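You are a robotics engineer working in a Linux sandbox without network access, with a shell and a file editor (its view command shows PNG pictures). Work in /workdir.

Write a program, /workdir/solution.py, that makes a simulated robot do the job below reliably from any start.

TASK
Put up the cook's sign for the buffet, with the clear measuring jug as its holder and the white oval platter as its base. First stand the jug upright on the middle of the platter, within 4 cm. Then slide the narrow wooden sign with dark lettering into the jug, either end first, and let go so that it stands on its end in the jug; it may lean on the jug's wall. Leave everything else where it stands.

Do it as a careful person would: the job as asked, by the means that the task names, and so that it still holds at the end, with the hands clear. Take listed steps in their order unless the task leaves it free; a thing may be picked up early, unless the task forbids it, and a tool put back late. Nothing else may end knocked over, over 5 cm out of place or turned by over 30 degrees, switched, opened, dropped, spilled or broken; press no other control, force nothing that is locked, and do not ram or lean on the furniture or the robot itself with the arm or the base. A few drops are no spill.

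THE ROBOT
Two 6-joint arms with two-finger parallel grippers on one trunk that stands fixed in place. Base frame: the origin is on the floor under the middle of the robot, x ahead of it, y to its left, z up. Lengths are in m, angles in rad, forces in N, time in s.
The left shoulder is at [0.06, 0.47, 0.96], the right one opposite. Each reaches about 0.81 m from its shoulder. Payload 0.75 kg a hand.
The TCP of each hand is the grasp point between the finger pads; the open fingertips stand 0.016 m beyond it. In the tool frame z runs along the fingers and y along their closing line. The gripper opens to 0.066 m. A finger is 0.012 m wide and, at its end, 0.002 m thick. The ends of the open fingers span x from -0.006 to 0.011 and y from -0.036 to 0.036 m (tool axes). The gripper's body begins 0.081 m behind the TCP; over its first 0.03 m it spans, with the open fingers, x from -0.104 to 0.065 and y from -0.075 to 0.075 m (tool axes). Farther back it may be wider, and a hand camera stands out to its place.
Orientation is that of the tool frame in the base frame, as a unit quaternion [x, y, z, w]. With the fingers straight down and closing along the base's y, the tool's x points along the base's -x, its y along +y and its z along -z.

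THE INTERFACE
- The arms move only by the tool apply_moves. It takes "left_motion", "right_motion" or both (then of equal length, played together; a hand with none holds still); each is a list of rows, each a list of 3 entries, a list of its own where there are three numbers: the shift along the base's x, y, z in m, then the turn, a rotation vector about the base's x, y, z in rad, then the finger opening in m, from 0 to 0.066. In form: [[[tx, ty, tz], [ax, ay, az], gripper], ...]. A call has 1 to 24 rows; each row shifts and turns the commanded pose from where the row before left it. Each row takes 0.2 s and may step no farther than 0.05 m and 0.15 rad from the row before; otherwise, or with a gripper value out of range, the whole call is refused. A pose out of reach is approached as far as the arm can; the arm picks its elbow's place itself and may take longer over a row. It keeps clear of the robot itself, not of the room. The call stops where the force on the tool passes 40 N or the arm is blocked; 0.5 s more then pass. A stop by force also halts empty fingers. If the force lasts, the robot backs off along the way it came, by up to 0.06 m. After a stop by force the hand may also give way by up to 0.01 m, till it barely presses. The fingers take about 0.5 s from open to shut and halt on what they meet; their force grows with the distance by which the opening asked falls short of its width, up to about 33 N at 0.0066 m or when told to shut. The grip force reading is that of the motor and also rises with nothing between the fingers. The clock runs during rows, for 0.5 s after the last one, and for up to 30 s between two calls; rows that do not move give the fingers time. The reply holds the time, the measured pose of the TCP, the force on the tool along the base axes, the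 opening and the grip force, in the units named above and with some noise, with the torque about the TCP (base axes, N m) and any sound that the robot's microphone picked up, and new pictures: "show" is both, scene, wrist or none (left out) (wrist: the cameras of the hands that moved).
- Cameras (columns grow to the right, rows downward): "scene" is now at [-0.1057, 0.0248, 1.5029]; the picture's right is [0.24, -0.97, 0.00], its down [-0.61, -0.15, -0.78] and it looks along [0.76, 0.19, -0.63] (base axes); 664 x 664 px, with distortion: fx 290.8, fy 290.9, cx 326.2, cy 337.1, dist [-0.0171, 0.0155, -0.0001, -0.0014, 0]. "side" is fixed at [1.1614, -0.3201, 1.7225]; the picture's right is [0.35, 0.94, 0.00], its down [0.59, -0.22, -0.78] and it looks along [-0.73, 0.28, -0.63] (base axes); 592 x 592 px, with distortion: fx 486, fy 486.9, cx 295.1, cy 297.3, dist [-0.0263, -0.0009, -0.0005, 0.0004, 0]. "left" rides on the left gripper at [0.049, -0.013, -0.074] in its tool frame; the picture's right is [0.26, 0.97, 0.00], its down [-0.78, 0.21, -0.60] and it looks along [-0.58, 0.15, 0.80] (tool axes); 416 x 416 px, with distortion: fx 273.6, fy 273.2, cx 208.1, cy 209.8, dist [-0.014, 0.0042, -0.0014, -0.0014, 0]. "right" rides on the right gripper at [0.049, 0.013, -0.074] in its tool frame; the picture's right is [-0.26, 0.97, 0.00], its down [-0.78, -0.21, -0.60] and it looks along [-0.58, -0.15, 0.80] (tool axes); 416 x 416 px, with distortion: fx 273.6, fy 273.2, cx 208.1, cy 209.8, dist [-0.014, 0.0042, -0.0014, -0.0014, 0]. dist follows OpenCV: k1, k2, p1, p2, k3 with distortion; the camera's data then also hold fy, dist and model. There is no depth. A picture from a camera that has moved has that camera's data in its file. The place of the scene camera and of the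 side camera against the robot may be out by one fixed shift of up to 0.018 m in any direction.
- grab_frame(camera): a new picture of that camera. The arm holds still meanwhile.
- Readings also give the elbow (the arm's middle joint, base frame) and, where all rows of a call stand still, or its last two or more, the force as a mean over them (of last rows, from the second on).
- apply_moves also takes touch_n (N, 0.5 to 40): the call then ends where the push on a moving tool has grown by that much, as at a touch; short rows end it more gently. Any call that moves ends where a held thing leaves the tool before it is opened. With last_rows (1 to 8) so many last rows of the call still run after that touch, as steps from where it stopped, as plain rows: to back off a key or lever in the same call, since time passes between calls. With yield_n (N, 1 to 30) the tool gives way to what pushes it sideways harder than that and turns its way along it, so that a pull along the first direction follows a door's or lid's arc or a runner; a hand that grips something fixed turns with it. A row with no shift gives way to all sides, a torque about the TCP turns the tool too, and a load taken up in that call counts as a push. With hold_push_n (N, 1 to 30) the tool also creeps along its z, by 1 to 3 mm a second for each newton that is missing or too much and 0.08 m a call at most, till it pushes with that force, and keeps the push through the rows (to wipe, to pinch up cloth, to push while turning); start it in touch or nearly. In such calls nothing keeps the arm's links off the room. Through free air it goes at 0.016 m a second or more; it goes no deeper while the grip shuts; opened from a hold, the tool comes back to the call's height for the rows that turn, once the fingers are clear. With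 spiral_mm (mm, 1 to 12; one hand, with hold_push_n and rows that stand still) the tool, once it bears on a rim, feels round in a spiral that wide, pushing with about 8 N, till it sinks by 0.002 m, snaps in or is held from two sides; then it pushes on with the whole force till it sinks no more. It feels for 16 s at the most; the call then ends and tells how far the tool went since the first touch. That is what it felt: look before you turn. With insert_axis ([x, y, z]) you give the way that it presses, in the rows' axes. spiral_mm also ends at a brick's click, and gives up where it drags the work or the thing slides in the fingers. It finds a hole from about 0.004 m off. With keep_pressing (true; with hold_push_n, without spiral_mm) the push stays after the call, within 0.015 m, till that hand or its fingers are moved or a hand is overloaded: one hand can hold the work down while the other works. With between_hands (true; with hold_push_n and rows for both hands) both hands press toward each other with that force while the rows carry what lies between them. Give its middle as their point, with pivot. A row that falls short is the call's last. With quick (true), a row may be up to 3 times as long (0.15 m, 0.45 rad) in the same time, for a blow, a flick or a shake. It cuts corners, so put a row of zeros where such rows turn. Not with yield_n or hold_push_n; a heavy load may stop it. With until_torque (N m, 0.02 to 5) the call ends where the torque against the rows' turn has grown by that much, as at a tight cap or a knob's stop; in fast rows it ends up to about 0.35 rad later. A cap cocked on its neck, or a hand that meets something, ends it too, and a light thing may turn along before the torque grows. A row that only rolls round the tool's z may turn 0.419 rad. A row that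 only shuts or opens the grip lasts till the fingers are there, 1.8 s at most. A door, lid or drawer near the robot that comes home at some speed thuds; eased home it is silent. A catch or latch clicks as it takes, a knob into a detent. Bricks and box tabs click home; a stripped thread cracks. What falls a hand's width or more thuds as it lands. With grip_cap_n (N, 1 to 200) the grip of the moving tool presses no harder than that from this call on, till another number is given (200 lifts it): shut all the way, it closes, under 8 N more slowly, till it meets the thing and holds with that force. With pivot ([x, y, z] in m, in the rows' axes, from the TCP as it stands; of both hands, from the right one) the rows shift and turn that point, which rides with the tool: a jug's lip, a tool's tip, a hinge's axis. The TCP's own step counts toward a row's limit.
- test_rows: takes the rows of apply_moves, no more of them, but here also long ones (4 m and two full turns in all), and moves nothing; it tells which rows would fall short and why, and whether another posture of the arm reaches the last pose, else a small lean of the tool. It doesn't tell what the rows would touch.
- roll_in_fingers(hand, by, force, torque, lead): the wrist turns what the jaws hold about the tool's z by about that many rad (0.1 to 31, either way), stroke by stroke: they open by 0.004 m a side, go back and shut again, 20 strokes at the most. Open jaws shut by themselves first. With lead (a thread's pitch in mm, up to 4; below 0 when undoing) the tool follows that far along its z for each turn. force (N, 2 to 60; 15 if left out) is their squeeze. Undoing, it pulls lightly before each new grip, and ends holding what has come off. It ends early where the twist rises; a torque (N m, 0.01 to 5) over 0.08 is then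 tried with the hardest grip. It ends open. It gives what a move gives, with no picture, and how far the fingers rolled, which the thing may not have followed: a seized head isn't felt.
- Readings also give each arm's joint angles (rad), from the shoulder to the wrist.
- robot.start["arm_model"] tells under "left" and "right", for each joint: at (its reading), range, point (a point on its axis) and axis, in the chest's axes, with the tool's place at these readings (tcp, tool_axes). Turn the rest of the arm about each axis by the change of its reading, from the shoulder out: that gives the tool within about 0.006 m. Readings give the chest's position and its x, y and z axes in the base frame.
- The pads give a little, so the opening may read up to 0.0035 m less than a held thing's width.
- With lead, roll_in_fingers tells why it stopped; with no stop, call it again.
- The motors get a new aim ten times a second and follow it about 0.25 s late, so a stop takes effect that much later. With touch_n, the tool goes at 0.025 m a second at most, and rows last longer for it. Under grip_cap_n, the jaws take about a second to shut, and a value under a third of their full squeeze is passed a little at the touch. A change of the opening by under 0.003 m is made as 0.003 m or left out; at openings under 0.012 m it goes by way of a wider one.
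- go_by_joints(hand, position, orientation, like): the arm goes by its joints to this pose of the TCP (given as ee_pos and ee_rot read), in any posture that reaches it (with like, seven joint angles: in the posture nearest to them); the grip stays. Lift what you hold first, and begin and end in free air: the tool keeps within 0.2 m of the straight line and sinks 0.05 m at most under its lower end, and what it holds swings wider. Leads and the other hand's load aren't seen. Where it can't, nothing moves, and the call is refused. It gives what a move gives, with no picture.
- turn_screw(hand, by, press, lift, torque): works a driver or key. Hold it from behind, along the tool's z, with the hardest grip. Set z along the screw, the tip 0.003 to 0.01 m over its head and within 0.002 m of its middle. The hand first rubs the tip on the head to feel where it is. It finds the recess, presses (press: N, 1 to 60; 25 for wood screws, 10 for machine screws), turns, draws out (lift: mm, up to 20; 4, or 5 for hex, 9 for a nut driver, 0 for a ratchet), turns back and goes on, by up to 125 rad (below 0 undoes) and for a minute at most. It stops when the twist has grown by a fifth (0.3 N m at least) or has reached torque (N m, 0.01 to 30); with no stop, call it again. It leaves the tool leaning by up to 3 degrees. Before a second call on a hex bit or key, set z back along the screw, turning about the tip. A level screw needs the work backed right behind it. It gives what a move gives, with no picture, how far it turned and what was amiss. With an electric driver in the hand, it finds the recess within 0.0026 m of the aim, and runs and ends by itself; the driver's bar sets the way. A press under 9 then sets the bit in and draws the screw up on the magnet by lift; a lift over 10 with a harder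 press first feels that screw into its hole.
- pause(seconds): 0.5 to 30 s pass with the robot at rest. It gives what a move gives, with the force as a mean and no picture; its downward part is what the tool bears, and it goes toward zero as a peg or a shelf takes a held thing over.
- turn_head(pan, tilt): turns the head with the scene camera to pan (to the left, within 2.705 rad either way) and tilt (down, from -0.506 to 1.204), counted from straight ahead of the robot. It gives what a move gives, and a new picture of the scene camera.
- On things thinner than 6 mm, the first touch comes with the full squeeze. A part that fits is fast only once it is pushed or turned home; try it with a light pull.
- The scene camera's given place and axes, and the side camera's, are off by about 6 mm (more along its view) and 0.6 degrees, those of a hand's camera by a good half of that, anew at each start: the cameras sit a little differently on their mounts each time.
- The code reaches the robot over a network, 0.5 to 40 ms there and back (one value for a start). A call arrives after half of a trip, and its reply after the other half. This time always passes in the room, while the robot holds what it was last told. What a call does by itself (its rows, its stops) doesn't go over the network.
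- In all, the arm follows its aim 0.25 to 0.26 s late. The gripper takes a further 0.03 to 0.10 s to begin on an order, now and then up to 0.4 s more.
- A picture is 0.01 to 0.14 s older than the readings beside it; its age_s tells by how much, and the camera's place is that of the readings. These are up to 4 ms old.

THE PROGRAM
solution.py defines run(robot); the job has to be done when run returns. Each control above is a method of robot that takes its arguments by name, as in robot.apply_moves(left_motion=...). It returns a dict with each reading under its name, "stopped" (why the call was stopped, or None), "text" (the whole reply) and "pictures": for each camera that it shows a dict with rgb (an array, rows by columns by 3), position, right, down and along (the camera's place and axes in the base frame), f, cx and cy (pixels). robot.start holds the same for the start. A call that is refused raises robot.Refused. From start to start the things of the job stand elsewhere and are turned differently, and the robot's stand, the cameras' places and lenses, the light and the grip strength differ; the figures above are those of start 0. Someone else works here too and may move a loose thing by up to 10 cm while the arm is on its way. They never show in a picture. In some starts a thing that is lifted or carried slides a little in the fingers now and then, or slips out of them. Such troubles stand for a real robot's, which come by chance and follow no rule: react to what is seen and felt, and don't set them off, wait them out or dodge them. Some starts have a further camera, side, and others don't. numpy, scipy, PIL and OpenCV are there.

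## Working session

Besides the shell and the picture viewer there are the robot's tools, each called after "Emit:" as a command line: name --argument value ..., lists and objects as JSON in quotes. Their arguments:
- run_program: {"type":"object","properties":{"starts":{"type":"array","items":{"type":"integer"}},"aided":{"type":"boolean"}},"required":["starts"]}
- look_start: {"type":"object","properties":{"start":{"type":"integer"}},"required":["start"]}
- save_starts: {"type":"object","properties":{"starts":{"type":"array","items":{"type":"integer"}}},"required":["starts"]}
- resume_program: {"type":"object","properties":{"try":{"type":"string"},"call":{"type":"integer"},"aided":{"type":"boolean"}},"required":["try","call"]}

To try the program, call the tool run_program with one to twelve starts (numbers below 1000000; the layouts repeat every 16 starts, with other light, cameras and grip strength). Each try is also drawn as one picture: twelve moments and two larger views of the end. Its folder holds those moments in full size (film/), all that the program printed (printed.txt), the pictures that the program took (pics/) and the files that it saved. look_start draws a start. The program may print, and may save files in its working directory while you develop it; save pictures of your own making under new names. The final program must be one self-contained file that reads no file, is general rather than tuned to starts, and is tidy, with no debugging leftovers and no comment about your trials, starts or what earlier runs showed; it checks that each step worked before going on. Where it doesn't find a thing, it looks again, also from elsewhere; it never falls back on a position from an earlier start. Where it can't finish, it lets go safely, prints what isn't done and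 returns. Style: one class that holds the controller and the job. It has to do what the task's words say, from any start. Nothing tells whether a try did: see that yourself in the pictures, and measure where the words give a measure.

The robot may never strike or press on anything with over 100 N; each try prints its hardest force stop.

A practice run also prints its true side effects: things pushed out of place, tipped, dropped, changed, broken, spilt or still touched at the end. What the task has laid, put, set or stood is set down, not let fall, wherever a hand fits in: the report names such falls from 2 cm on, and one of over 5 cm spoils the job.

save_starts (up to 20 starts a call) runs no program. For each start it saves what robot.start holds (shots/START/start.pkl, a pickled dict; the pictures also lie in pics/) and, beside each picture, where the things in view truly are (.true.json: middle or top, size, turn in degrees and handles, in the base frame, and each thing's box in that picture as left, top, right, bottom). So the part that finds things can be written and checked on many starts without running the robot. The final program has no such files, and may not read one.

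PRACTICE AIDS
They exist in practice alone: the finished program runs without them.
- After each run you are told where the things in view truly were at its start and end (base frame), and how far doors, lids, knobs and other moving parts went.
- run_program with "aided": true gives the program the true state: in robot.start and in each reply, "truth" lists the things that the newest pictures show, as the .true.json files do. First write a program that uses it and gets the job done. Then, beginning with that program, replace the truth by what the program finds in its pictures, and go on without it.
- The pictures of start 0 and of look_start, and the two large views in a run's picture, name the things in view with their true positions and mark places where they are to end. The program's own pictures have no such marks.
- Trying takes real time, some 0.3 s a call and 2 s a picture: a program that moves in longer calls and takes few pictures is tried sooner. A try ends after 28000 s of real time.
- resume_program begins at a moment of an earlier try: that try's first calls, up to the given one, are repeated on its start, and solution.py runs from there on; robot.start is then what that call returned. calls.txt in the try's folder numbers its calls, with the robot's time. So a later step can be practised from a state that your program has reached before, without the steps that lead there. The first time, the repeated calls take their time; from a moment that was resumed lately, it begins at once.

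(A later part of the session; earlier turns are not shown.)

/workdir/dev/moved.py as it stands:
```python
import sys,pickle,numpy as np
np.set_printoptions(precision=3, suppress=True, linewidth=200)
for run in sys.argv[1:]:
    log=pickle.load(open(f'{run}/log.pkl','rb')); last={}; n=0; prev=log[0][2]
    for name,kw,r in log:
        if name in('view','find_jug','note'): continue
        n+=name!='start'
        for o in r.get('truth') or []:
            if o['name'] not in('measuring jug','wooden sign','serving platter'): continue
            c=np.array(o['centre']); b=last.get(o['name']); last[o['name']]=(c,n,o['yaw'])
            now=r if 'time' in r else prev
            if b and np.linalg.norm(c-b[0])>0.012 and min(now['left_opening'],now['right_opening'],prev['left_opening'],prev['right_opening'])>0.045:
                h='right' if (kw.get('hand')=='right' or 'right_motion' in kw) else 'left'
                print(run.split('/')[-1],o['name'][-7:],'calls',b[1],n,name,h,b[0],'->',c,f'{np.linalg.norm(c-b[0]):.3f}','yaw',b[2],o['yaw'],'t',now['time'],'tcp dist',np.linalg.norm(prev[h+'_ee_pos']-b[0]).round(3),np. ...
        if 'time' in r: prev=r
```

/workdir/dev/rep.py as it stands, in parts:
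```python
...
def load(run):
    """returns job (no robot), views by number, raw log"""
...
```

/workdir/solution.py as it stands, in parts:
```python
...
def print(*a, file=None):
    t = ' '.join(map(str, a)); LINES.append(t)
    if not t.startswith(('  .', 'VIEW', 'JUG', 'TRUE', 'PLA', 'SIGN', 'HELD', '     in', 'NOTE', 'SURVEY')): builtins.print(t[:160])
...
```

Emit:
run_program --starts '[0,5,6,8,10,11,12,13,14,15]' --aided true

```text
start 0: the program ran to its end; ended at 168 s after 108 calls; force stops 0; side effects: none; picture: runs/011_start0/film.png
truly, at the start (base frame, m): measuring jug middle [0.527, -0.018, 0.982], turned -97.0 degrees; serving platter middle [0.62, 0.32, 0.924], turned -90.0 degrees; wooden sign middle [0.429, 0.228, 0.932], turned 113.0 degrees; dial middle [0.67, -0.41, 0.958], turned to 0.0 degrees (shut 0.0, open 355.0); kitchen timer middle [0.67, -0.41, 0.927], turned -105.0 degrees
truly, at the end (base frame, m): measuring jug middle [0.621, 0.303, 0.989], turned -75.0 degrees; serving platter middle [0.62, 0.32, 0.924], turned -90.0 degrees; wooden sign middle [0.616, 0.315, 1.005], turned -81.0 degrees; dial middle [0.67, -0.41, 0.958], turned to 0.0 degrees (shut 0.0, open 355.0); kitchen timer middle [0.67, -0.41, 0.927], turned -105.0 degrees
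truly, parts that move: dial turns from 0 (shut) to 355 (open) degrees: 0 at the start, 0 to 0 on the way, 0 at the end; pan unit drawer slides from 0 (shut) to 495 (open) mm: 0 at the start, 0 to 0 on the way, 0 at the end; top linen unit drawer slides from 0 (shut) to 495 (open) mm: 0 at the start, 0 to 0 on the way, 0 at the end; ketchup bottle flip lid turns from 0 (shut) to 150 (open) degrees: -0 at the start, -0 to -0 on the way, -0 at the end; tongs lock ring slides from 0 (shut) to 13 (open) mm: -0 at the start, -0 to -0 on the way, -0 at the end; second linen unit drawer slides from 0 (shut) to 495 (open) mm: 0 at the start, 0 to 0 on the way, 0 at the end; heat dial turns from 0 (shut) to 220 (open) degrees: 40 at the start, 40 to 40 on the way, 40 at the end
CHOSE right [0.41 0.02 0.91] 40
Trouble: the jug is no longer where it was
CHOSE left [0.42 0.03 0.91] 50
CHOSE left [0.616 0.316 0.916] 30
Done.
cpu 31.697158661

start 5: the program ran to its end; ended at 545 s after 387 calls; force stops 0; side effects: measuring jug tipped; picture: runs/011_start5/film.png
truly, at the start (base frame, m): measuring jug middle [0.406, -0.117, 0.982], turned -117.0 degrees; serving platter middle [0.578, 0.336, 0.924], turned 97.0 degrees; wooden sign middle [0.358, 0.196, 0.932], turned -62.0 degrees; dial middle [0.62, -0.46, 0.958], turned to 0.0 degrees (shut 0.0, open 355.0); kitchen timer middle [0.62, -0.46, 0.927], turned -105.0 degrees
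truly, at the end (base frame, m): measuring jug middle [0.555, 0.278, 0.969], turned -135.0 degrees; serving platter middle [0.573, 0.359, 0.924], turned 117.0 degrees; wooden sign middle [0.358, 0.196, 0.932], turned -62.0 degrees; dial middle [0.62, -0.46, 0.958], turned to 0.0 degrees (shut 0.0, open 355.0); kitchen timer middle [0.62, -0.46, 0.927], turned -105.0 degrees
truly, parts that move: dial turns from 0 (shut) to 355 (open) degrees: 0 at the start, 0 to 0 on the way, 0 at the end; top linen unit drawer slides from 0 (shut) to 495 (open) mm: 0 at the start, 0 to 0 on the way, 0 at the end; tongs lock ring slides from 0 (shut) to 13 (open) mm: -0 at the start, -0 to -0 on the way, -0 at the end; second linen unit drawer slides from 0 (shut) to 495 (open) mm: 0 at the start, 0 to 0 on the way, 0 at the end; pan unit drawer slides from 0 (shut) to 495 (open) mm: 0 at the start, 0 to 0 on the way, 0 at the end; heat dial turns from 0 (shut) to 220 (open) degrees: 40 at the start, 40 to 40 on the way, 40 at the end; ketchup bottle flip lid turns from 0 (shut) to 150 (open) degrees: -0 at the start, -0 to -0 on the way, -0 at the end
CHOSE right [ 0.36 -0.01  0.91] 20
CHOSE left [0.58  0.332 0.916] 20
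Trouble: the jug is no longer where it was
CHOSE left [0.576 0.332 0.916] 20
Trouble: no upright jug was found
Trouble: no upright jug was found
Trouble: no upright jug was found
Trouble: no upright jug was found
Trouble: no upright jug was found
Trouble: no upright jug was found
Trouble: no upright jug was found
Not done: the jug is not on the middle of the platter; the sign does not stand in the jug
cpu 158.147978329

start 6: the program ran to its end; ended at 156 s after 100 calls; force stops 0; side effects: none; picture: runs/011_start6/film.png
truly, at the start (base frame, m): measuring jug middle [0.452, -0.03, 0.982], turned 45.0 degrees; serving platter middle [0.579, 0.335, 0.924], turned 94.0 degrees; wooden sign middle [0.377, 0.349, 0.932], turned -117.0 degrees; dial middle [0.67, -0.36, 0.958], turned to 0.0 degrees (shut 0.0, open 355.0); kitchen timer middle [0.67, -0.36, 0.927], turned -105.0 degrees
truly, at the end (base frame, m): measuring jug middle [0.592, 0.335, 0.989], turned 104.0 degrees; serving platter middle [0.579, 0.335, 0.924], turned 94.0 degrees; wooden sign middle [0.595, 0.32, 1.005], turned 108.0 degrees; dial middle [0.67, -0.36, 0.958], turned to 0.0 degrees (shut 0.0, open 355.0)
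truly, parts that move: dial turns from 0 (shut) to 355 (open) degrees: 0 at the start, 0 to 0 on the way, 0 at the end; top linen unit drawer slides from 0 (shut) to 495 (open) mm: 0 at the start, 0 to 0 on the way, 0 at the end; tongs lock ring slides from 0 (shut) to 13 (open) mm: -0 at the start, -0 to -0 on the way, -0 at the end; pan unit drawer slides from 0 (shut) to 495 (open) mm: 0 at the start, 0 to 0 on the way, 0 at the end; heat dial turns from 0 (shut) to 220 (open) degrees: 40 at the start, 40 to 40 on the way, 40 at the end
CHOSE right [0.41 0.02 0.91] 25
CHOSE left [0.584 0.34  0.916] 20
Done.
cpu 29.402158719

start 8: the program ran to its end; ended at 147 s after 91 calls; force stops 0; side effects: none; picture: runs/011_start8/film.png
truly, at the start (base frame, m): measuring jug middle [0.44, -0.118, 0.982], turned 127.0 degrees; serving platter middle [0.596, 0.267, 0.924], turned 92.0 degrees; wooden sign middle [0.388, 0.214, 0.932], turned -56.0 degrees; dial middle [0.67, -0.46, 0.958], turned to 0.0 degrees (shut 0.0, open 355.0); kitchen timer middle [0.67, -0.46, 0.927], turned -105.0 degrees
truly, at the end (base frame, m): measuring jug middle [0.608, 0.266, 0.989], turned -131.0 degrees; serving platter middle [0.596, 0.267, 0.924], turned 92.0 degrees; wooden sign middle [0.616, 0.275, 1.005], turned 50.0 degrees; dial middle [0.67, -0.46, 0.958], turned to 0.0 degrees (shut 0.0, open 355.0); kitchen timer middle [0.67, -0.46, 0.927], turned -105.0 degrees
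truly, parts that move: dial turns from 0 (shut) to 355 (open) degrees: 0 at the start, 0 to 0 on the way, 0 at the end; top linen unit drawer slides from 0 (shut) to 495 (open) mm: 0 at the start, 0 to 0 on the way, 0 at the end; second linen unit drawer slides from 0 (shut) to 495 (open) mm: 0 at the start, 0 to 0 on the way, 0 at the end; tongs lock ring slides from 0 (shut) to 13 (open) mm: -0 at the start, -0 to -0 on the way, -0 at the end; pan unit drawer slides from 0 (shut) to 495 (open) mm: 0 at the start, 0 to 0 on the way, 0 at the end; heat dial turns from 0 (shut) to 220 (open) degrees: 40 at the start, 40 to 40 on the way, 40 at the end
CHOSE right [0.4  0.02 0.91] 25
CHOSE left [0.596 0.26  0.916] 25
Done.
cpu 30.733092233

start 10: the program ran to its end; ended at 228 s after 142 calls; force stops 0; side effects: none; picture: runs/011_start10/film.png
truly, at the start (base frame, m): measuring jug middle [0.422, -0.227, 0.982], turned -121.0 degrees; serving platter middle [0.639, 0.208, 0.924], turned -91.0 degrees; wooden sign middle [0.475, 0.119, 0.932], turned 84.0 degrees; dial middle [0.67, -0.51, 0.958], turned to 0.0 degrees (shut 0.0, open 355.0); kitchen timer middle [0.67, -0.51, 0.927], turned -105.0 degrees
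truly, at the end (base frame, m): measuring jug middle [0.638, 0.195, 0.989], turned -75.0 degrees; serving platter middle [0.639, 0.208, 0.924], turned -91.0 degrees; wooden sign middle [0.637, 0.207, 1.005], turned -67.0 degrees; dial middle [0.67, -0.51, 0.958], turned to 0.0 degrees (shut 0.0, open 355.0); kitchen timer middle [0.67, -0.51, 0.927], turned -105.0 degrees
truly, parts that move: dial turns from 0 (shut) to 355 (open) degrees: 0 at the start, 0 to 0 on the way, 0 at the end; top linen unit drawer slides from 0 (shut) to 495 (open) mm: 0 at the start, 0 to 0 on the way, 0 at the end; pan unit drawer slides from 0 (shut) to 495 (open) mm: 0 at the start, 0 to 0 on the way, 0 at the end; tongs lock ring slides from 0 (shut) to 13 (open) mm: -0 at the start, -0 to -0 on the way, -0 at the end; heat dial turns from 0 (shut) to 220 (open) degrees: 40 at the start, 40 to 40 on the way, 40 at the end
CHOSE right [ 0.39 -0.02  0.91] 20
Trouble: the jug is no longer where it was
CHOSE right [ 0.39 -0.03  0.91] 20
CHOSE left [0.4  0.3  0.91] 25
CHOSE left [0.632 0.208 0.916] 35
Done.
cpu 48.916307704

start 11: the program ran to its end; ended at 259 s after 179 calls; force stops 0; side effects: cook sign on the floor; picture: runs/011_start11/film.png
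truly, at the start (base frame, m): measuring jug middle [0.488, -0.233, 0.982], turned -117.0 degrees; serving platter middle [0.513, 0.105, 0.924], turned -80.0 degrees; wooden sign middle [0.268, 0.156, 0.932], turned -84.0 degrees; dial middle [0.57, -0.61, 0.958], turned to 0.0 degrees (shut 0.0, open 355.0); sauce bowl middle [0.59, -0.4, 0.933], turned -90.0 degrees; kitchen timer middle [0.57, -0.61, 0.927], turned -105.0 degrees; green tomato slice middle [0.6, 0.559, 0.92], turned 98.0 degrees; green tomato slice middle [0.593, 0.644, 0.92], turned 145.0 degrees; sauce spoon middle [0.61, -0.5, 0.919], turned 3.0 degrees; top linen unit drawer middle [0.505, -0.334, 0.78], slid to 0.0 (shut 0.0, open 0.495)
truly, at the end (base frame, m): measuring jug middle [0.524, 0.086, 0.989], turned -55.0 degrees; serving platter middle [0.513, 0.105, 0.924], turned -80.0 degrees; wooden sign middle [0.174, 0.197, 0.045], turned -172.0 degrees; dial middle [0.57, -0.61, 0.958], turned to 0.0 degrees (shut 0.0, open 355.0); sauce bowl middle [0.59, -0.4, 0.933], turned -90.0 degrees; kitchen timer middle [0.57, -0.61, 0.927], turned -105.0 degrees; green tomato slice middle [0.6, 0.559, 0.92], turned 98.0 degrees; green tomato slice middle [0.593, 0.644, 0.92], turned 145.0 degrees; sauce spoon middle [0.61, -0.5, 0.919], turned 3.0 degrees
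truly, parts that move: dial turns from 0 (shut) to 355 (open) degrees: 0 at the start, 0 to 0 on the way, 0 at the end; top linen unit drawer slides from 0 (shut) to 495 (open) mm: 0 at the start, 0 to 0 on the way, 0 at the end; ketchup bottle flip lid turns from 0 (shut) to 150 (open) degrees: -0 at the start, -0 to -0 on the way, -0 at the end; tongs lock ring slides from 0 (shut) to 13 (open) mm: -0 at the start, -0 to -0 on the way, -0 at the end; second linen unit drawer slides from 0 (shut) to 495 (open) mm: 0 at the start, 0 to 0 on the way, 0 at the end; pan unit drawer slides from 0 (shut) to 495 (open) mm: 0 at the start, 0 to 0 on the way, 0 at the end; heat dial turns from 0 (shut) to 220 (open) degrees: 40 at the start, 40 to 40 on the way, 40 at the end
CHOSE right [ 0.35 -0.02  0.91] 20
CHOSE left [0.512 0.108 0.916] 20
Trouble: the jug is no longer where it was
CHOSE left [0.512 0.108 0.916] 25
Trouble: the sign slipped out of the left hand
Trouble: the sign was not found
Trouble: the sign is no longer where it was
Trouble: the sign is no longer where it was
Trouble: the sign is no longer where it was
Trouble: the sign is no longer where it was
Trouble: the sign is no longer where it was
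Not done: the sign does not stand in the jug
cpu 61.494265556

start 12: the program ran to its end; ended at 141 s after 92 calls; force stops 0; side effects: none; picture: runs/011_start12/film.png
truly, at the start (base frame, m): measuring jug middle [0.471, -0.111, 0.982], turned -140.0 degrees; serving platter middle [0.64, 0.385, 0.924], turned -90.0 degrees; wooden sign middle [0.437, 0.362, 0.932], turned 70.0 degrees; dial middle [0.67, -0.41, 0.958], turned to 0.0 degrees (shut 0.0, open 355.0); kitchen timer middle [0.67, -0.41, 0.927], turned -105.0 degrees
truly, at the end (base frame, m): measuring jug middle [0.645, 0.371, 0.989], turned -72.0 degrees; serving platter middle [0.64, 0.385, 0.924], turned -90.0 degrees; wooden sign middle [0.635, 0.386, 1.005], turned 85.0 degrees; dial middle [0.67, -0.41, 0.958], turned to 0.0 degrees (shut 0.0, open 355.0); kitchen timer middle [0.67, -0.41, 0.927], turned -105.0 degrees
truly, parts that move: dial turns from 0 (shut) to 355 (open) degrees: 0 at the start, 0 to 0 on the way, 0 at the end; top linen unit drawer slides from 0 (shut) to 495 (open) mm: 0 at the start, 0 to 0 on the way, 0 at the end; tongs lock ring slides from 0 (shut) to 13 (open) mm: -0 at the start, -0 to -0 on the way, -0 at the end; ketchup bottle flip lid turns from 0 (shut) to 150 (open) degrees: -0 at the start, -0 to -0 on the way, -0 at the end; second linen unit drawer slides from 0 (shut) to 495 (open) mm: 0 at the start, 0 to 0 on the way, 0 at the end; pan unit drawer slides from 0 (shut) to 495 (open) mm: 0 at the start, 0 to 0 on the way, 0 at the end; heat dial turns from 0 (shut) to 220 (open) degrees: 40 at the start, 40 to 40 on the way, 40 at the end
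CHOSE right [0.41 0.02 0.91] 25
CHOSE left [0.636 0.384 0.916] 25
Done.
cpu 25.64608021

start 13: the program ran to its end; ended at 142 s after 90 calls; force stops 0; side effects: none; picture: runs/011_start13/film.png
truly, at the start (base frame, m): measuring jug middle [0.366, -0.126, 0.982], turned 100.0 degrees; serving platter middle [0.498, 0.233, 0.924], turned -88.0 degrees; wooden sign middle [0.306, 0.143, 0.932], turned -103.0 degrees; dial middle [0.57, -0.51, 0.958], turned to 0.0 degrees (shut 0.0, open 355.0); kitchen timer middle [0.57, -0.51, 0.927], turned -105.0 degrees; sauce bowl middle [0.59, -0.3, 0.933], turned -90.0 degrees; sauce spoon middle [0.61, -0.4, 0.919], turned 3.0 degrees; green tomato slice middle [0.6, 0.659, 0.92], turned 98.0 degrees; pan unit drawer middle [0.506, 0.37, 0.786], slid to 0.0 (shut 0.0, open 0.495)
truly, at the end (base frame, m): measuring jug middle [0.503, 0.22, 0.989], turned 127.0 degrees; serving platter middle [0.498, 0.233, 0.924], turned -88.0 degrees; wooden sign middle [0.508, 0.212, 1.005], turned -143.0 degrees; dial middle [0.57, -0.51, 0.958], turned to 0.0 degrees (shut 0.0, open 355.0); kitchen timer middle [0.57, -0.51, 0.927], turned -105.0 degrees; sauce bowl middle [0.59, -0.3, 0.933], turned -90.0 degrees; green tomato slice middle [0.6, 0.659, 0.92], turned 98.0 degrees; sauce spoon middle [0.61, -0.4, 0.919], turned 3.0 degrees; pan unit drawer middle [0.506, 0.37, 0.786], slid to 0.0 (shut 0.0, open 0.495)
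truly, parts that move: dial turns from 0 (shut) to 355 (open) degrees: 0 at the start, 0 to 0 on the way, 0 at the end; pan unit drawer slides from 0 (shut) to 495 (open) mm: 0 at the start, 0 to 0 on the way, 0 at the end; top linen unit drawer slides from 0 (shut) to 495 (open) mm: 0 at the start, 0 to 0 on the way, 0 at the end; ketchup bottle flip lid turns from 0 (shut) to 150 (open) degrees: -0 at the start, -0 to -0 on the way, -0 at the end; tongs lock ring slides from 0 (shut) to 13 (open) mm: -0 at the start, -0 to -0 on the way, -0 at the end; heat dial turns from 0 (shut) to 220 (open) degrees: 40 at the start, 40 to 40 on the way, 40 at the end
CHOSE right [0.4  0.01 0.91] 25
CHOSE left [0.504 0.236 0.916] 20
Done.
cpu 30.889417023

start 14: the program ran to its end; ended at 162 s after 100 calls; force stops 0; side effects: none; picture: runs/011_start14/film.png
truly, at the start (base frame, m): measuring jug middle [0.458, -0.131, 0.982], turned -175.0 degrees; serving platter middle [0.57, 0.17, 0.924], turned -90.0 degrees; wooden sign middle [0.373, 0.195, 0.932], turned -104.0 degrees; dial middle [0.62, -0.56, 0.958], turned to 0.0 degrees (shut 0.0, open 355.0); kitchen timer middle [0.62, -0.56, 0.927], turned -105.0 degrees; sauce bowl middle [0.64, -0.35, 0.933], turned -90.0 degrees; green tomato slice middle [0.65, 0.609, 0.92], turned 98.0 degrees
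truly, at the end (base frame, m): measuring jug middle [0.578, 0.164, 0.989], turned -154.0 degrees; serving platter middle [0.57, 0.17, 0.924], turned -90.0 degrees; wooden sign middle [0.595, 0.172, 1.005], turned -13.0 degrees; dial middle [0.62, -0.56, 0.958], turned to 0.0 degrees (shut 0.0, open 355.0); kitchen timer middle [0.62, -0.56, 0.927], turned -105.0 degrees; sauce bowl middle [0.64, -0.35, 0.933], turned -90.0 degrees; green tomato slice middle [0.65, 0.609, 0.92], turned 98.0 degrees
truly, parts that move: dial turns from 0 (shut) to 355 (open) degrees: 0 at the start, 0 to 0 on the way, 0 at the end; top linen unit drawer slides from 0 (shut) to 495 (open) mm: 0 at the start, 0 to 0 on the way, 0 at the end; ketchup bottle flip lid turns from 0 (shut) to 150 (open) degrees: -0 at the start, -0 to -0 on the way, -0 at the end; tongs lock ring slides from 0 (shut) to 13 (open) mm: -0 at the start, -0 to -0 on the way, -0 at the end; second linen unit drawer slides from 0 (shut) to 495 (open) mm: 0 at the start, 0 to 0 on the way, 0 at the end; pan unit drawer slides from 0 (shut) to 495 (open) mm: 0 at the start, 0 to 0 on the way, 0 at the end; heat dial turns from 0 (shut) to 220 (open) degrees: 40 at the start, 40 to 40 on the way, 40 at the end
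CHOSE right [ 0.36 -0.01  0.91] 20
CHOSE left [0.572 0.168 0.916] 25
Done.
cpu 42.212774361

start 15: the program ran to its end; ended at 148 s after 90 calls; force stops 0; side effects: none; picture: runs/011_start15/film.png
truly, at the start (base frame, m): measuring jug middle [0.382, -0.151, 0.982], turned 107.0 degrees; serving platter middle [0.555, 0.303, 0.924], turned -92.0 degrees; wooden sign middle [0.312, 0.176, 0.932], turned -70.0 degrees; dial middle [0.57, -0.51, 0.958], turned to 0.0 degrees (shut 0.0, open 355.0); kitchen timer middle [0.57, -0.51, 0.927], turned -105.0 degrees; sauce bowl middle [0.59, -0.3, 0.933], turned -90.0 degrees; sauce spoon middle [0.61, -0.4, 0.919], turned 3.0 degrees; green tomato slice middle [0.6, 0.659, 0.92], turned 98.0 degrees; pan unit drawer middle [0.506, 0.37, 0.786], slid to 0.0 (shut 0.0, open 0.495)
truly, at the end (base frame, m): measuring jug middle [0.562, 0.292, 0.989], turned 143.0 degrees; serving platter middle [0.555, 0.303, 0.924], turned -92.0 degrees; wooden sign middle [0.569, 0.285, 1.005], turned -33.0 degrees; dial middle [0.57, -0.51, 0.958], turned to 0.0 degrees (shut 0.0, open 355.0); kitchen timer middle [0.57, -0.51, 0.927], turned -105.0 degrees; sauce bowl middle [0.59, -0.3, 0.933], turned -90.0 degrees; sauce spoon middle [0.61, -0.4, 0.919], turned 3.0 degrees; green tomato slice middle [0.6, 0.659, 0.92], turned 98.0 degrees; pan unit drawer middle [0.506, 0.37, 0.786], slid to 0.0 (shut 0.0, open 0.495)
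truly, parts that move: dial turns from 0 (shut) to 355 (open) degrees: 0 at the start, 0 to 0 on the way, 0 at the end; pan unit drawer slides from 0 (shut) to 495 (open) mm: 0 at the start, 0 to 0 on the way, 0 at the end; ketchup bottle flip lid turns from 0 (shut) to 150 (open) degrees: -0 at the start, -0 to -0 on the way, -0 at the end; top linen unit drawer slides from 0 (shut) to 495 (open) mm: 0 at the start, 0 to 0 on the way, 0 at the end; tongs lock ring slides from 0 (shut) to 13 (open) mm: -0 at the start, -0 to -0 on the way, -0 at the end; second linen unit drawer slides from 0 (shut) to 495 (open) mm: 0 at the start, 0 to 0 on the way, 0 at the end; heat dial turns from 0 (shut) to 220 (open) degrees: 40 at the start, 40 to 40 on the way, 40 at the end
CHOSE right [ 0.31 -0.04  0.91] 20
CHOSE left [0.56  0.304 0.916] 20
Done.
cpu 29.787962269999998
```

```bash
cd /workdir/runs; python3 ../dev/moved.py 011_* | cut -c1-220; grep -vE "^  \. miss|^VIEW|^JUG|^PLATTER|^SIGN|fingers 0.066" 011_start5/full.txt | sed -n '30,125p' | cut -c1-215
```

```text
011_start0 ing jug calls 11 12 apply_moves right [ 0.527 -0.018  0.982] -> [0.586 0.012 0.982] 0.066 yaw -97.0 -102.0 t 18.5 tcp dist 0.153 0.116
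011_start10 ing jug calls 11 12 apply_moves right [ 0.422 -0.227  0.982] -> [ 0.428 -0.283  0.982] 0.056 yaw -121.0 -120.0 t 19.4 tcp dist 0.151 0.121
011_start11 ing jug calls 34 35 go_by_joints left [ 0.359 -0.028  0.982] -> [ 0.344 -0.072  0.982] 0.046 yaw -74.0 -74.0 t 52.5 tcp dist 0.187 0.175
011_start5 ing jug calls 32 33 go_by_joints left [ 0.357 -0.018  0.982] -> [0.438 0.009 0.982] 0.085 yaw -98.0 -95.0 t 52.4 tcp dist 0.174 0.162
  . 22 go_by right t=34.9 p=[0.3698,-0.2922,1.142] F=[13.8,7.8,9.0] o=0.0455 q=[0.47,-0.08,0.0,1.39,0.09,1.67,1.25]  
  . 23 go_by right t=36.6 p=[0.2984,-0.4706,1.1604] F=[12.0,1.8,8.6] o=0.0455 q=[0.0,-0.34,0.0,1.58,-0.01,1.9,-0.0]  
TRUE before fingers 23 0.066 0.0455  jug [0.357, -0.018, 0.982] yaw=-98.0 tilt=0 z=0.91 sign [0.358, 0.196, 0.932] yaw=-62.0 tilt=0 z=0.91
  . 24 apply right t=38.1 p=[0.2974,-0.4716,1.1601] F=[9.4,1.2,4.7] o=0.066 q=[-0.0,-0.35,0.0,1.59,-0.0,1.9,-0.0]  
  . 26 go_by left t=41.4 p=[0.3913,0.2916,1.1754] F=[-11.1,8.1,-11.5] o=0.066 q=[0.55,-0.08,0.0,1.3,-0.1,1.62,-1.41]  
  . 27 go_by left t=43.2 p=[0.3233,0.039,1.1929] F=[-7.2,14.6,-10.5] o=0.066 q=[1.1,0.18,0.0,1.02,-0.2,1.34,-2.82]  
  . 29 go_by left t=44.8 p=[0.296,0.0173,1.186] F=[-6.0,20.6,-14.5] o=0.066 q=[1.27,0.27,0.0,0.93,-0.49,1.45,-2.36]  
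SURVEY left [ 0.36 -0.01] [28, 30] [0.357 0.   ] yaw=261 err=[-2.1  3.4] -1
NOTE look offset=0.413 stands=False t=44.8
PLAN jug left [0.58  0.332 0.916] cost=0.54 tilt=20 aside=-0.60 side=-1 askew=7
CHOSE left [0.58  0.332 0.916] 20
  . 31 go_by left t=49.2 p=[0.3002,0.0259,1.158] F=[8.4,-19.8,10.3] o=0.066 q=[1.2,0.26,0.0,0.98,-0.31,1.46,-1.15]  
  . 32 go_by left t=50.8 p=[0.3025,0.0357,1.1386] F=[8.7,-17.0,7.1] o=0.066 q=[1.12,0.25,0.0,1.03,-0.15,1.46,0.08]  
  . 33 go_by left t=52.4 p=[0.3031,0.0441,1.1218] F=[11.1,-20.1,9.7] o=0.066 q=[1.04,0.24,0.0,1.09,0.02,1.46,1.29]  
  . 34 go_by left t=54.0 p=[0.3019,0.0527,1.1114] F=[10.0,-18.2,8.7] o=0.066 q=[0.97,0.23,0.0,1.14,0.19,1.46,2.51]  
  . 36 apply left t=55.9 p=[0.303,0.0118,1.0807] F=[-10.4,17.2,-8.7] o=0.066 q=[1.02,0.35,0.0,1.06,0.18,1.41,2.55]  
NOTE stayed?
Trouble: the jug is no longer where it was
TRUE before fingers 37 0.066 0.066  jug [0.438, 0.009, 0.982] yaw=-95.0 tilt=0 z=0.91 sign [0.358, 0.196, 0.932] yaw=-62.0 tilt=0 z=0.91
  . 38 apply left t=57.6 p=[0.3033,0.0109,1.0807] F=[-7.7,14.3,-6.5] o=0.066 q=[1.02,0.35,0.0,1.06,0.18,1.41,2.55]  
  . 39 apply left t=58.9 p=[0.286,0.0466,1.1319] F=[1.9,-3.5,-4.3] o=0.066 q=[1.01,0.23,0.0,1.07,0.18,1.52,2.57]  
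  . 40 go_by left t=60.6 p=[0.3676,0.2801,1.156] F=[13.4,-8.4,9.4] o=0.066 q=[0.5,-0.06,0.0,1.33,0.09,1.71,1.28]  
  . 41 go_by left t=62.3 p=[0.2984,0.4709,1.1596] F=[11.9,-1.6,9.3] o=0.066 q=[-0.0,-0.35,0.0,1.59,-0.0,1.9,-0.01]  
  . 43 go_by left t=66.2 p=[0.4123,0.3104,1.1781] F=[-12.1,6.5,-12.5] o=0.066 q=[0.48,-0.04,0.0,1.25,-0.11,1.63,-1.41]  
  . 44 go_by left t=67.9 p=[0.3888,0.0608,1.1871] F=[-10.3,17.0,-14.1] o=0.066 q=[0.97,0.26,0.0,0.92,-0.21,1.36,-2.82]  
  . 46 go_by left t=69.6 p=[0.3615,0.0466,1.1797] F=[2.7,-2.7,6.5] o=0.066 q=[1.14,0.28,0.0,0.96,-0.53,1.4,-2.33]  
SURVEY left [0.436 0.026] [45, 47] [0.435 0.027] yaw=264 err=[-4.1  2.6] -1
NOTE look offset=0.351 stands=False t=69.6
PLAN jug left [0.576 0.332 0.916] cost=0.68 tilt=20 aside=-0.60 side=-1 askew=12
CHOSE left [0.576 0.332 0.916] 20
  . 48 go_by left t=74.2 p=[0.3666,0.0536,1.1478] F=[1.8,-6.6,8.5] o=0.066 q=[1.07,0.3,0.0,0.98,-0.35,1.43,-1.11]  
  . 49 go_by left t=75.8 p=[0.3713,0.0607,1.1313] F=[-12.0,17.8,-13.8] o=0.066 q=[0.98,0.31,0.0,0.97,-0.17,1.46,0.1]  
  . 50 go_by left t=77.4 p=[0.3722,0.0662,1.1165] F=[-1.6,0.6,3.2] o=0.066 q=[0.91,0.32,0.0,0.98,0.01,1.48,1.31]  
  . 51 go_by left t=79.0 p=[0.3755,0.0725,1.1074] F=[4.6,-4.7,7.8] o=0.066 q=[0.82,0.34,0.0,0.99,0.2,1.51,2.52]  
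  . 53 apply left t=80.9 p=[0.3792,0.0314,1.0783] F=[-14.8,18.8,-10.2] o=0.066 q=[0.88,0.46,0.0,0.91,0.18,1.46,2.57]  
NOTE stayed?
  . 55 apply left t=82.7 p=[0.3808,0.0084,1.0182] F=[3.5,-3.7,7.3] o=0.066 q=[0.91,0.51,0.0,1.02,0.17,1.29,2.56]  
  . 56 apply left t=83.4 p=[0.3809,0.0088,1.0188] F=[-9.5,12.2,-7.4] o=0.066 q=[0.9,0.51,0.0,1.01,0.18,1.3,2.55]  
TRUE before fingers 56 0.066 0.066  jug [0.438, 0.009, 0.982] yaw=-95.0 tilt=0 z=0.91 sign [0.358, 0.196, 0.932] yaw=-62.0 tilt=0 z=0.91
  . 57 apply left t=85.1 p=[0.3825,0.0086,1.0201] F=[1.0,-2.4,0.0] o=0.0053 q=[0.9,0.51,0.0,1.01,0.18,1.29,2.55]  
TRUE fingers 0.000->0.0053 57 0.0053 0.066  jug [0.437, 0.008, 0.983] yaw=-96.0 tilt=0 z=0.91 sign [0.358, 0.196, 0.932] yaw=-62.0 tilt=0 z=0.91
  . 58 apply left t=86.5 p=[0.3812,0.0091,1.0441] F=[-15.8,20.6,-11.9] o=0.005 q=[0.91,0.52,0.0,0.91,0.16,1.39,2.58]  
  . 59 apply left t=90.8 p=[0.5382,0.2932,1.0454] F=[-19.1,4.9,-6.4] o=0.0023 q=[0.29,0.29,0.0,1.28,0.17,1.24,2.6]  
TRUE carried 59 0.0023 0.066  jug [0.629, 0.272, 1.013] yaw=-71.0 tilt=64 z=0.896 sign [0.358, 0.196, 0.932] yaw=-62.0 tilt=0 z=0.91
  . 62 apply left t=91.9 p=[0.5411,0.295,1.0459] F=[-17.5,4.8,-7.6] o=0.0023 q=[0.29,0.3,0.0,1.26,0.16,1.24,2.61]  
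  . 63 apply left t=93.0 p=[0.5407,0.3165,1.0435] F=[10.9,-5.2,-0.9] o=0.0023 q=[0.25,0.27,0.0,1.31,0.17,1.23,2.59]  
TRUE carried 63 0.0023 0.066  jug [0.632, 0.299, 1.011] yaw=-68.0 tilt=64 z=0.894 sign [0.358, 0.196, 0.932] yaw=-62.0 tilt=0 z=0.91
  . 66 apply left t=94.0 p=[0.5417,0.3174,1.0413] F=[7.5,-1.1,9.5] o=0.0023 q=[0.25,0.27,0.0,1.32,0.16,1.21,2.59]  
TRUE before set_down 66 0.0023 0.066  jug [0.634, 0.3, 1.011] yaw=-70.0 tilt=65 z=0.893 sign [0.358, 0.196, 0.932] yaw=-62.0 tilt=0 z=0.91
  . 67 apply left t=96.6 p=[0.5418,0.3176,1.0408] F=[5.0,-1.4,9.8] o=0.0023 q=[0.25,0.27,0.0,1.32,0.16,1.21,2.6] {'hold_push_n': 3,'insert_axis': [0,0,-1]} 
TRUE before fingers 67 0.0023 0.066  jug [0.634, 0.3, 1.01] yaw=-70.0 tilt=65 z=0.893 sign [0.358, 0.196, 0.932] yaw=-62.0 tilt=0 z=0.91
  . 68 apply left t=98.1 p=[0.5414,0.3197,1.0367] F=[5.5,-1.8,7.4] o=0.0446 q=[0.24,0.27,0.0,1.33,0.16,1.2,2.6]  
TRUE fingers 0.045->0.0446 68 0.0446 0.066  jug [0.617, 0.303, 1.001] yaw=-93.0 tilt=75 z=0.885 sign [0.358, 0.196, 0.932] yaw=-62.0 tilt=0 z=0.91
  . 69 apply left t=100.2 p=[0.4952,0.3618,1.1175] F=[17.3,-3.4,8.0] o=0.0446 q=[0.16,0.1,0.0,1.3,0.18,1.42,2.55]  
  . 70 go_by left t=101.8 p=[0.4015,0.4245,1.1434] F=[15.7,-1.8,8.5] o=0.0446 q=[0.08,-0.12,0.0,1.44,0.09,1.66,1.27]  
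  . 71 go_by left t=103.5 p=[0.2986,0.4705,1.1592] F=[10.9,-1.8,9.1] o=0.0446 q=[0.0,-0.34,0.0,1.59,-0.0,1.9,-0.0]  
TRUE before fingers 71 0.0446 0.066  jug [0.555, 0.278, 0.969] yaw=-135.0 tilt=89 z=0.882 sign [0.358, 0.196, 0.932] yaw=-62.0 tilt=0 z=0.91
  . 72 apply left t=105.0 p=[0.2978,0.4711,1.1593] F=[10.2,-0.6,6.5] o=0.0657 q=[0.0,-0.35,0.0,1.59,-0.0,1.9,-0.0]  
  . 74 go_by left t=108.1 p=[0.4197,0.4374,1.1825] F=[-14.6,2.8,-12.5] o=0.0657 q=[0.14,-0.09,0.0,1.28,-0.09,1.7,-1.43]  
  . 75 go_by left t=109.9 p=[0.5295,0.3689,1.1982] F=[-13.3,4.8,-10.3] o=0.0657 q=[0.28,0.17,0.0,0.97,-0.18,1.49,-2.85]  
  . 77 go_by left t=111.5 p=[0.5211,0.3496,1.198] F=[-15.2,8.2,-13.6] o=0.0657 q=[0.42,0.2,0.0,0.94,-0.4,1.56,-2.43]  
  . 79 go_by left t=113.7 p=[0.5158,0.3199,1.1902] F=[-19.6,12.5,-16.7] o=0.0657 q=[0.57,0.33,0.0,0.82,-0.65,1.72,-2.03]  
  . 81 go_by left t=117.2 p=[0.4543,0.3428,1.166] F=[10.8,-8.6,6.6] o=0.0657 q=[0.6,-0.28,0.0,1.84,-0.85,0.91,-2.07]  
SURVEY left [0.572 0.362] [76, 78, 80, 82] None None
  . 83 go_by left t=121.0 p=[0.4943,0.2305,1.193] F=[-17.6,10.9,-17.2] o=0.0657 q=[0.57,0.24,0.0,0.9,-0.17,1.5,-2.85]  
  . 85 go_by left t=122.6 p=[0.4817,0.2125,1.1938] F=[-13.6,12.2,-14.1] o=0.0657 q=[0.71,0.27,0.0,0.86,-0.4,1.57,-2.43]  
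  . 87 go_by left t=124.8 p=[0.4618,0.1809,1.1815] F=[-14.7,19.3,-16.5] o=0.0657 q=[0.88,0.38,0.0,0.8,-0.7,1.7,-2.0]  
  . 89 go_by left t=128.3 p=[0.4169,0.225,1.1601] F=[8.1,-12.6,7.2] o=0.0657 q=[0.88,-0.22,0.0,1.81,-0.86,0.88,-2.06]  
SURVEY left [0.536 0.212] [84, 86, 88, 90] None None
  . 91 go_by left t=131.8 p=[0.385,0.4394,1.1996] F=[0.9,-1.7,-8.2] o=0.0657 q=[0.21,-0.36,0.0,1.56,-0.19,1.44,-2.81]  
  . 93 go_by left t=133.4 p=[0.3877,0.4217,1.1981] F=[-9.7,4.2,-12.9] o=0.0657 q=[0.38,-0.28,0.0,1.49,-0.39,1.56,-2.33]  
  . 95 go_by left t=135.6 p=[0.3961,0.4061,1.1952] F=[-9.9,6.9,-13.3] o=0.0657 q=[0.48,-0.13,0.0,1.36,-0.51,1.74,-1.95]  
  . 97 go_by left t=138.7 p=[0.3147,0.404,1.16] F=[5.2,-5.5,8.2] o=0.0657 q=[0.89,-0.72,0.0,2.16,-0.96,1.3,-1.88]  
SURVEY left [0.432 0.436] [92, 94, 96, 98] None None
  . 99 go_by left t=142.2 p=[0.3028,0.455,1.1416] F=[-6.8,3.1,-10.8] o=0.0657 q=[0.45,-0.53,0.0,1.88,-0.48,1.6,-0.94]  
  . 100 go_by left t=143.6 p=[0.3007,0.4704,1.1581] F=[-10.1,-0.5,-12.3] o=0.0657 q=[0.0,-0.33,0.0,1.58,-0.0,1.9,-0.0]  
  . 101 go_by right t=145.4 p=[0.4391,-0.3996,1.1751] F=[-13.1,-3.6,-10.5] o=0.066 q=[0.25,-0.07,0.0,1.3,-0.12,1.59,-1.43]  
  . 102 go_by right t=147.2 p=[0.5436,-0.2588,1.183] F=[-15.2,-8.9,-11.9] o=0.066 q=[0.49,0.23,0.0,1.0,-0.23,1.27,-2.86]  
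  . 104 go_by right t=148.7 p=[0.5327,-0.2307,1.1827] F=[-15.6,-14.2,-14.4] o=0.066 q=[0.65,0.31,0.0,0.9,-0.52,1.41,-2.4]  
  . 106 go_by right t=150.9 p=[0.5154,-0.1887,1.1635] F=[-15.3,-20.3,-14.8] o=0.066 q=[0.85,0.48,0.0,0.79,-0.9,1.59,-1.96]  
  . 108 go_by right t=154.2 p=[0.4898,-0.2444,1.1532] F=[11.4,12.2,6.4] o=0.066 q=[0.7,-0.06,0.0,1.65,-0.8,0.83,-2.19]  
SURVEY right [ 0.608 -0.236] [103, 105, 107, 109] None None
  . 110 go_by right t=158.1 p=[0.7085,-0.0997,1.0998] F=[-19.7,-15.9,-1.0] o=0.066 q=[0.61,0.83,0.0,0.66,-0.88,0.46,-2.3]  
  . 112 go_by right t=159.9 p=[0.7231,-0.1278,1.0414] F=[-16.9,-9.0,-2.3] o=0.066 q=[0.5,0.85,0.0,0.68,-0.17,0.47,-0.94]  
  . 113 go_by right t=161.6 p=[0.7322,-0.1449,1.038] F=[-0.3,0.6,3.5] o=0.066 q=[0.38,0.87,0.0,0.68,0.55,0.49,0.43]  
  . 114 go_by right t=163.3 p=[0.7518,-0.1817,1.0762] F=[-7.7,-1.8,2.3] o=0.066 q=[0.27,0.88,0.0,0.7,1.27,0.5,1.78]  
SURVEY right [ 0.856 -0.06 ] [115] None None
Trouble: no upright jug was found
TRUE before fingers 115 0.0657 0.066  jug [0.555, 0.278, 0.969] yaw=-135.0 tilt=89 z=0.882 sign [0.358, 0.196, 0.932] yaw=-62.0 tilt=0 z=0.91
  . 116 apply right t=165.2 p=[0.7524,-0.182,1.0732] F=[-16.4,-2.5,1.6] o=0.066 q=[0.27,0.88,0.0,0.7,1.27,0.5,1.79]  
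  . 117 apply right t=166.7 p=[0.7163,-0.1985,1.1256] F=[25.6,7.5,-1.7] o=0.066 q=[0.26,0.65,0.0,0.94,1.3,0.5,1.75]  
  . 118 go_by right t=168.2 p=[0.5352,-0.2956,1.1602] F=[19.2,3.5,7.8] o=0.066 q=[0.13,0.15,0.0,1.26,0.64,1.2,0.88]  
  . 119 go_by right t=169.7 p=[0.2977,-0.4705,1.1618] F=[10.4,1.3,9.4] o=0.066 q=[-0.0,-0.35,0.0,1.59,0.0,1.9,-0.01]  
  . 121 go_by left t=172.6 p=[0.4219,0.3821,1.1819] F=[-13.5,4.5,-12.2] o=0.0657 q=[0.28,-0.05,0.0,1.24,-0.09,1.7,-1.42]  
  . 122 go_by left t=174.4 p=[0.4941,0.2291,1.1943] F=[-12.8,9.8,-11.3] o=0.0657 q=[0.57,0.24,0.0,0.89,-0.17,1.5,-2.85]  
  . 124 go_by left t=176.0 p=[0.4806,0.2111,1.1927] F=[-16.1,15.0,-17.2] o=0.0657 q=[0.71,0.27,0.0,0.87,-0.4,1.57,-2.43]  
```

View /workdir/runs/011_start5/film.png

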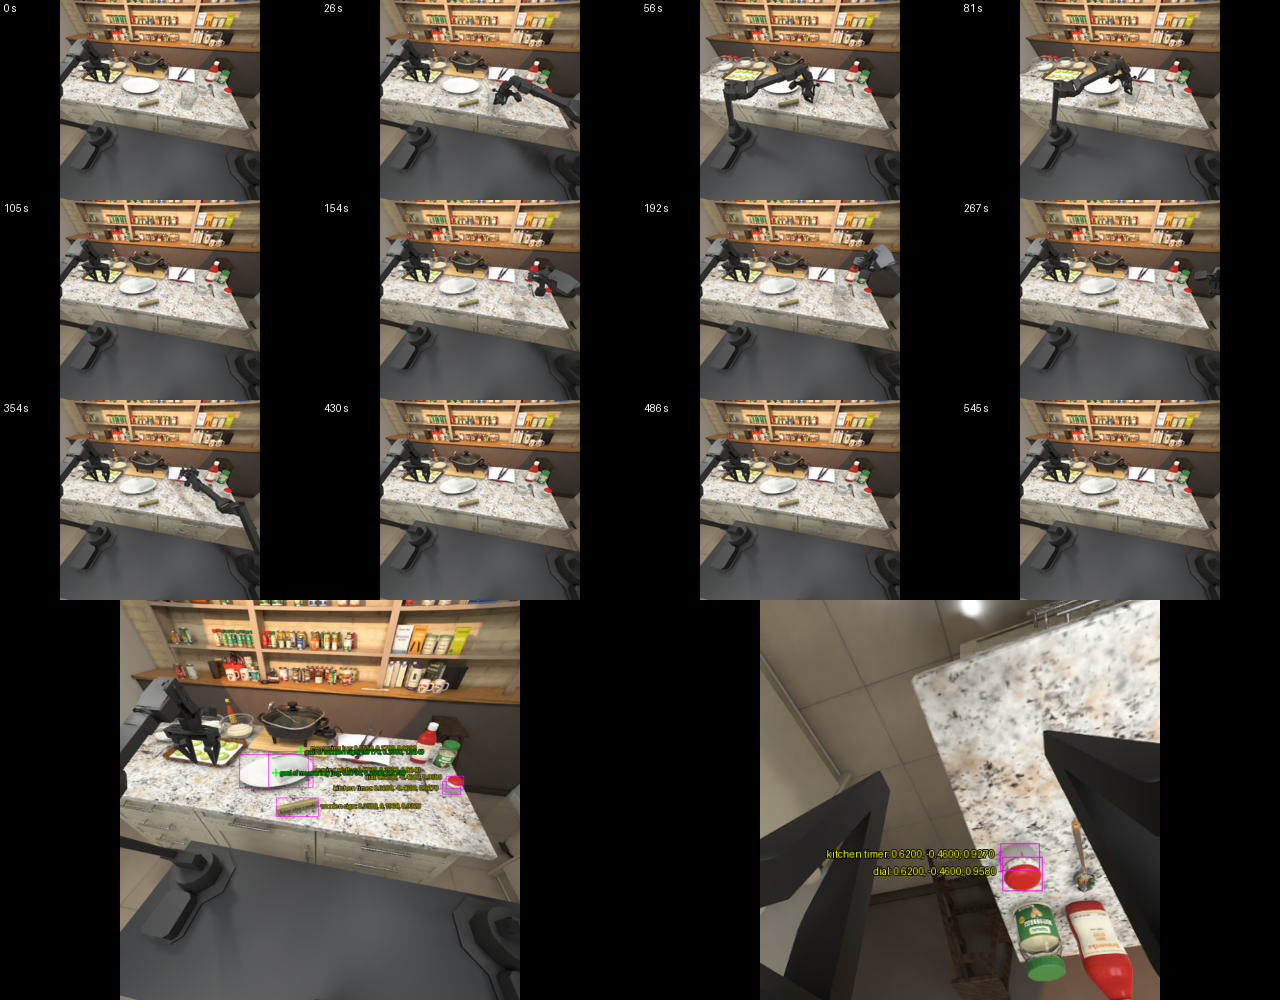

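```bash
cd /workdir; sed -n '55,64p' runs/011_start5/calls.txt | cut -c1-200; cat > dev/replay.py <<'E'
import sys,pickle
run,n,piece=sys.argv[1],int(sys.argv[2]),int(sys.argv[3]); last=int(sys.argv[4]) if len(sys.argv)>4 else n
log=[e for e in pickle.load(open(f'/workdir/runs/{run}/log.pkl','rb')) if e[0] not in('view','find_jug','note')]
calls=[(e[0],e[1]) for e in log[n:last+1]]
open('/workdir/solution.py','w').write(f'''
CALLS={calls!r}
def show(r,h):
    print(r['time'],r[h+'_ee_pos'],r[h+'_opening'],r[h+'_grasp_force'],r['stopped'] or '',*[f"{{o['name'][-4:]}} {{o['centre']}} y={{o['yaw']}} t={{o['tilt']}} z={{o['foot_top_z'][0]}}" for o in r.get('truth',[]) if o['name'] in ('measuring jug','wooden sign','serving platter')])
def run(robot):
    for name,kw in CALLS:
        if name!='apply_moves':
            getattr(robot,name)(**kw); continue
        key=[k for k in kw if k.endswith('motion')][0]; rows=kw[key]
        for i in range(0,len(rows),{piece}):
            show(robot.apply_moves(**{{**kw,key:rows[i:i+{piece}]}}),key[:-7])
''')
print([(c[0],len(c[1].get('left_motion',c[1].get('right_motion',[])))) for c in calls])
E
python3 dev/replay.py 011_start5 59 2; grep -vE "^  \. miss|^VIEW|^JUG|^PLATTER|fingers 0.066" runs/011_start11/full.txt | grep -B22 -A6 "slipped" | cut -c1-215
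```

```text
55 82.7 s apply_moves
56 83.4 s apply_moves
57 85.1 s apply_moves
58 86.5 s apply_moves
59 90.8 s apply_moves
60 90.8 s grab_frame
61 90.9 s grab_frame
62 91.9 s apply_moves
63 93.0 s apply_moves
64 93.0 s grab_frame
[('apply_moves', 19)]
  . 79 go_by left t=112.6 p=[0.4374,0.1235,1.186] F=[-13.5,17.1,-16.1] o=0.0658 q=[0.91,0.29,0.0,0.88,-0.43,1.48,-2.39]  
SURVEY left [0.508 0.114] [78, 80] [0.511 0.1  ] yaw=306 err=[-4.1  1.5] 1
SIGN standing [75, 78, 80] None None
SIGN [75] at=[0.267 0.156 0.932] d=[-0.098  0.995 -0.001] up=[-0.001 -0.002  1.   ] ov=[0.95] err=[-0.9  0.1  0.3] yaw=-84.0 tilt=0
NOTE look offset=0.024 stands=False t=112.6
  . 81 go_by left t=116.4 p=[0.234,0.1905,1.1404] F=[5.0,-10.2,9.5] o=0.0658 q=[1.1,-0.4,0.0,1.78,-0.15,1.26,-2.77]  
SIGN [75, 82] at=[0.268 0.156 0.932] d=[-0.095  0.995 -0.   ] up=[-0.    -0.001  1.   ] ov=[0.95 0.91] err=[-0.4  0.1 -0. ] yaw=-84.0 tilt=0
PLAN grip cost=0.00 end=1 tilt=35 open=0.066
  . 83 go_by left t=120.1 p=[0.259,0.2818,1.0633] F=[11.0,-4.1,5.3] o=0.0658 q=[0.36,-0.54,0.0,2.19,0.6,1.22,-1.24]  
  . 84 apply left t=121.6 p=[0.2597,0.2596,1.0045] F=[0.7,1.7,8.4] o=0.0658 q=[0.46,-0.46,0.0,2.34,0.65,0.97,-1.29]  
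SIGN [75, 82, 85] at=[0.267 0.156 0.932] d=[-0.099  0.995  0.009] up=[ 0.009 -0.001  1.   ] ov=[0.94 0.91 0.98] err=[-0.6 -0.   0.4] yaw=-84.0 tilt=0
  . 86 apply left t=125.5 p=[0.2617,0.2377,0.9805] F=[-1.2,3.9,3.9] o=0.0658 q=[0.56,-0.38,0.0,2.35,0.64,0.85,-1.25]  
  . 87 apply left t=126.5 p=[0.2608,0.2353,0.9838] F=[4.8,-1.9,-6.7] o=0.0658 q=[0.57,-0.38,0.0,2.35,0.63,0.85,-1.22]  
SIGN [75, 82, 85, 88] at=[0.268 0.156 0.932] d=[-0.098  0.995  0.007] up=[ 0.007 -0.007  1.   ] ov=[0.94 0.91 0.96 0.93] err=[-0.3 -0.1  0.5] yaw=-84.0 tilt=0
  . 89 apply left t=131.8 p=[0.2638,0.2245,0.9464] F=[1.7,1.5,6.6] o=0.0658 q=[0.6,-0.29,0.0,2.41,0.73,0.71,-1.34]  
TRUE before fingers 89 0.0658 0.0655  jug [0.524, 0.086, 0.989] yaw=-55.0 tilt=0 z=0.916 sign [0.268, 0.156, 0.932] yaw=-84.0 tilt=0 z=0.91
  . 90 apply left t=133.5 p=[0.2639,0.2244,0.9453] F=[4.1,-0.8,6.1] o=0.0192 q=[0.61,-0.29,0.0,2.41,0.73,0.7,-1.34]  
TRUE fingers 0.000->0.0192 90 0.0192 0.0655  jug [0.524, 0.086, 0.989] yaw=-55.0 tilt=0 z=0.916 sign [0.268, 0.156, 0.933] yaw=-85.0 tilt=0 z=0.91
PLAN insert cost=0.52 aside=0.40 lean=0.12
  . 91 apply left t=135.8 p=[0.2626,0.2243,1.0352] F=[-2.0,0.4,-3.4] o=0.0 q=[0.6,-0.42,0.0,2.19,0.55,0.98,-1.08]  stopped in row 7 (left hand): the held thing left the tool; the commanded pose is now the measured o
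  . key heard thud, thud
  . key stopped in row 7 (left hand) the held thing left the tool; the commanded pose is now the measured one
Trouble: the sign slipped out of the left hand
TRUE before fingers 91 0.0 0.0655  jug [0.524, 0.086, 0.989] yaw=-55.0 tilt=0 z=0.916 sign [0.173, 0.193, 0.049] yaw=-170.0 tilt=105 z=0.001
  . 92 apply left t=137.3 p=[0.2627,0.2243,1.0354] F=[-2.5,0.7,-1.8] o=0.0454 q=[0.6,-0.42,0.0,2.19,0.55,0.98,-1.08]  
TRUE fingers 0.045->0.0454 92 0.0454 0.0655  jug [0.524, 0.086, 0.989] yaw=-55.0 tilt=0 z=0.916 sign [0.173, 0.196, 0.046] yaw=-171.0 tilt=107 z=0.0
  . 93 apply left t=138.7 p=[0.2373,0.2551,1.0899] F=[0.7,-2.3,-8.7] o=0.0454 q=[0.54,-0.57,0.0,2.12,0.52,1.2,-1.02]  
  . 94 go_by left t=140.2 p=[0.3002,0.4706,1.1591] F=[-9.6,-0.2,-11.7] o=0.0454 q=[0.0,-0.34,0.0,1.59,-0.0,1.9,0.0]  
TRUE before fingers 94 0.0454 0.0655  jug [0.524, 0.086, 0.989] yaw=-55.0 tilt=0 z=0.916 sign [0.173, 0.196, 0.046] yaw=-171.0 tilt=107 z=0.0
```

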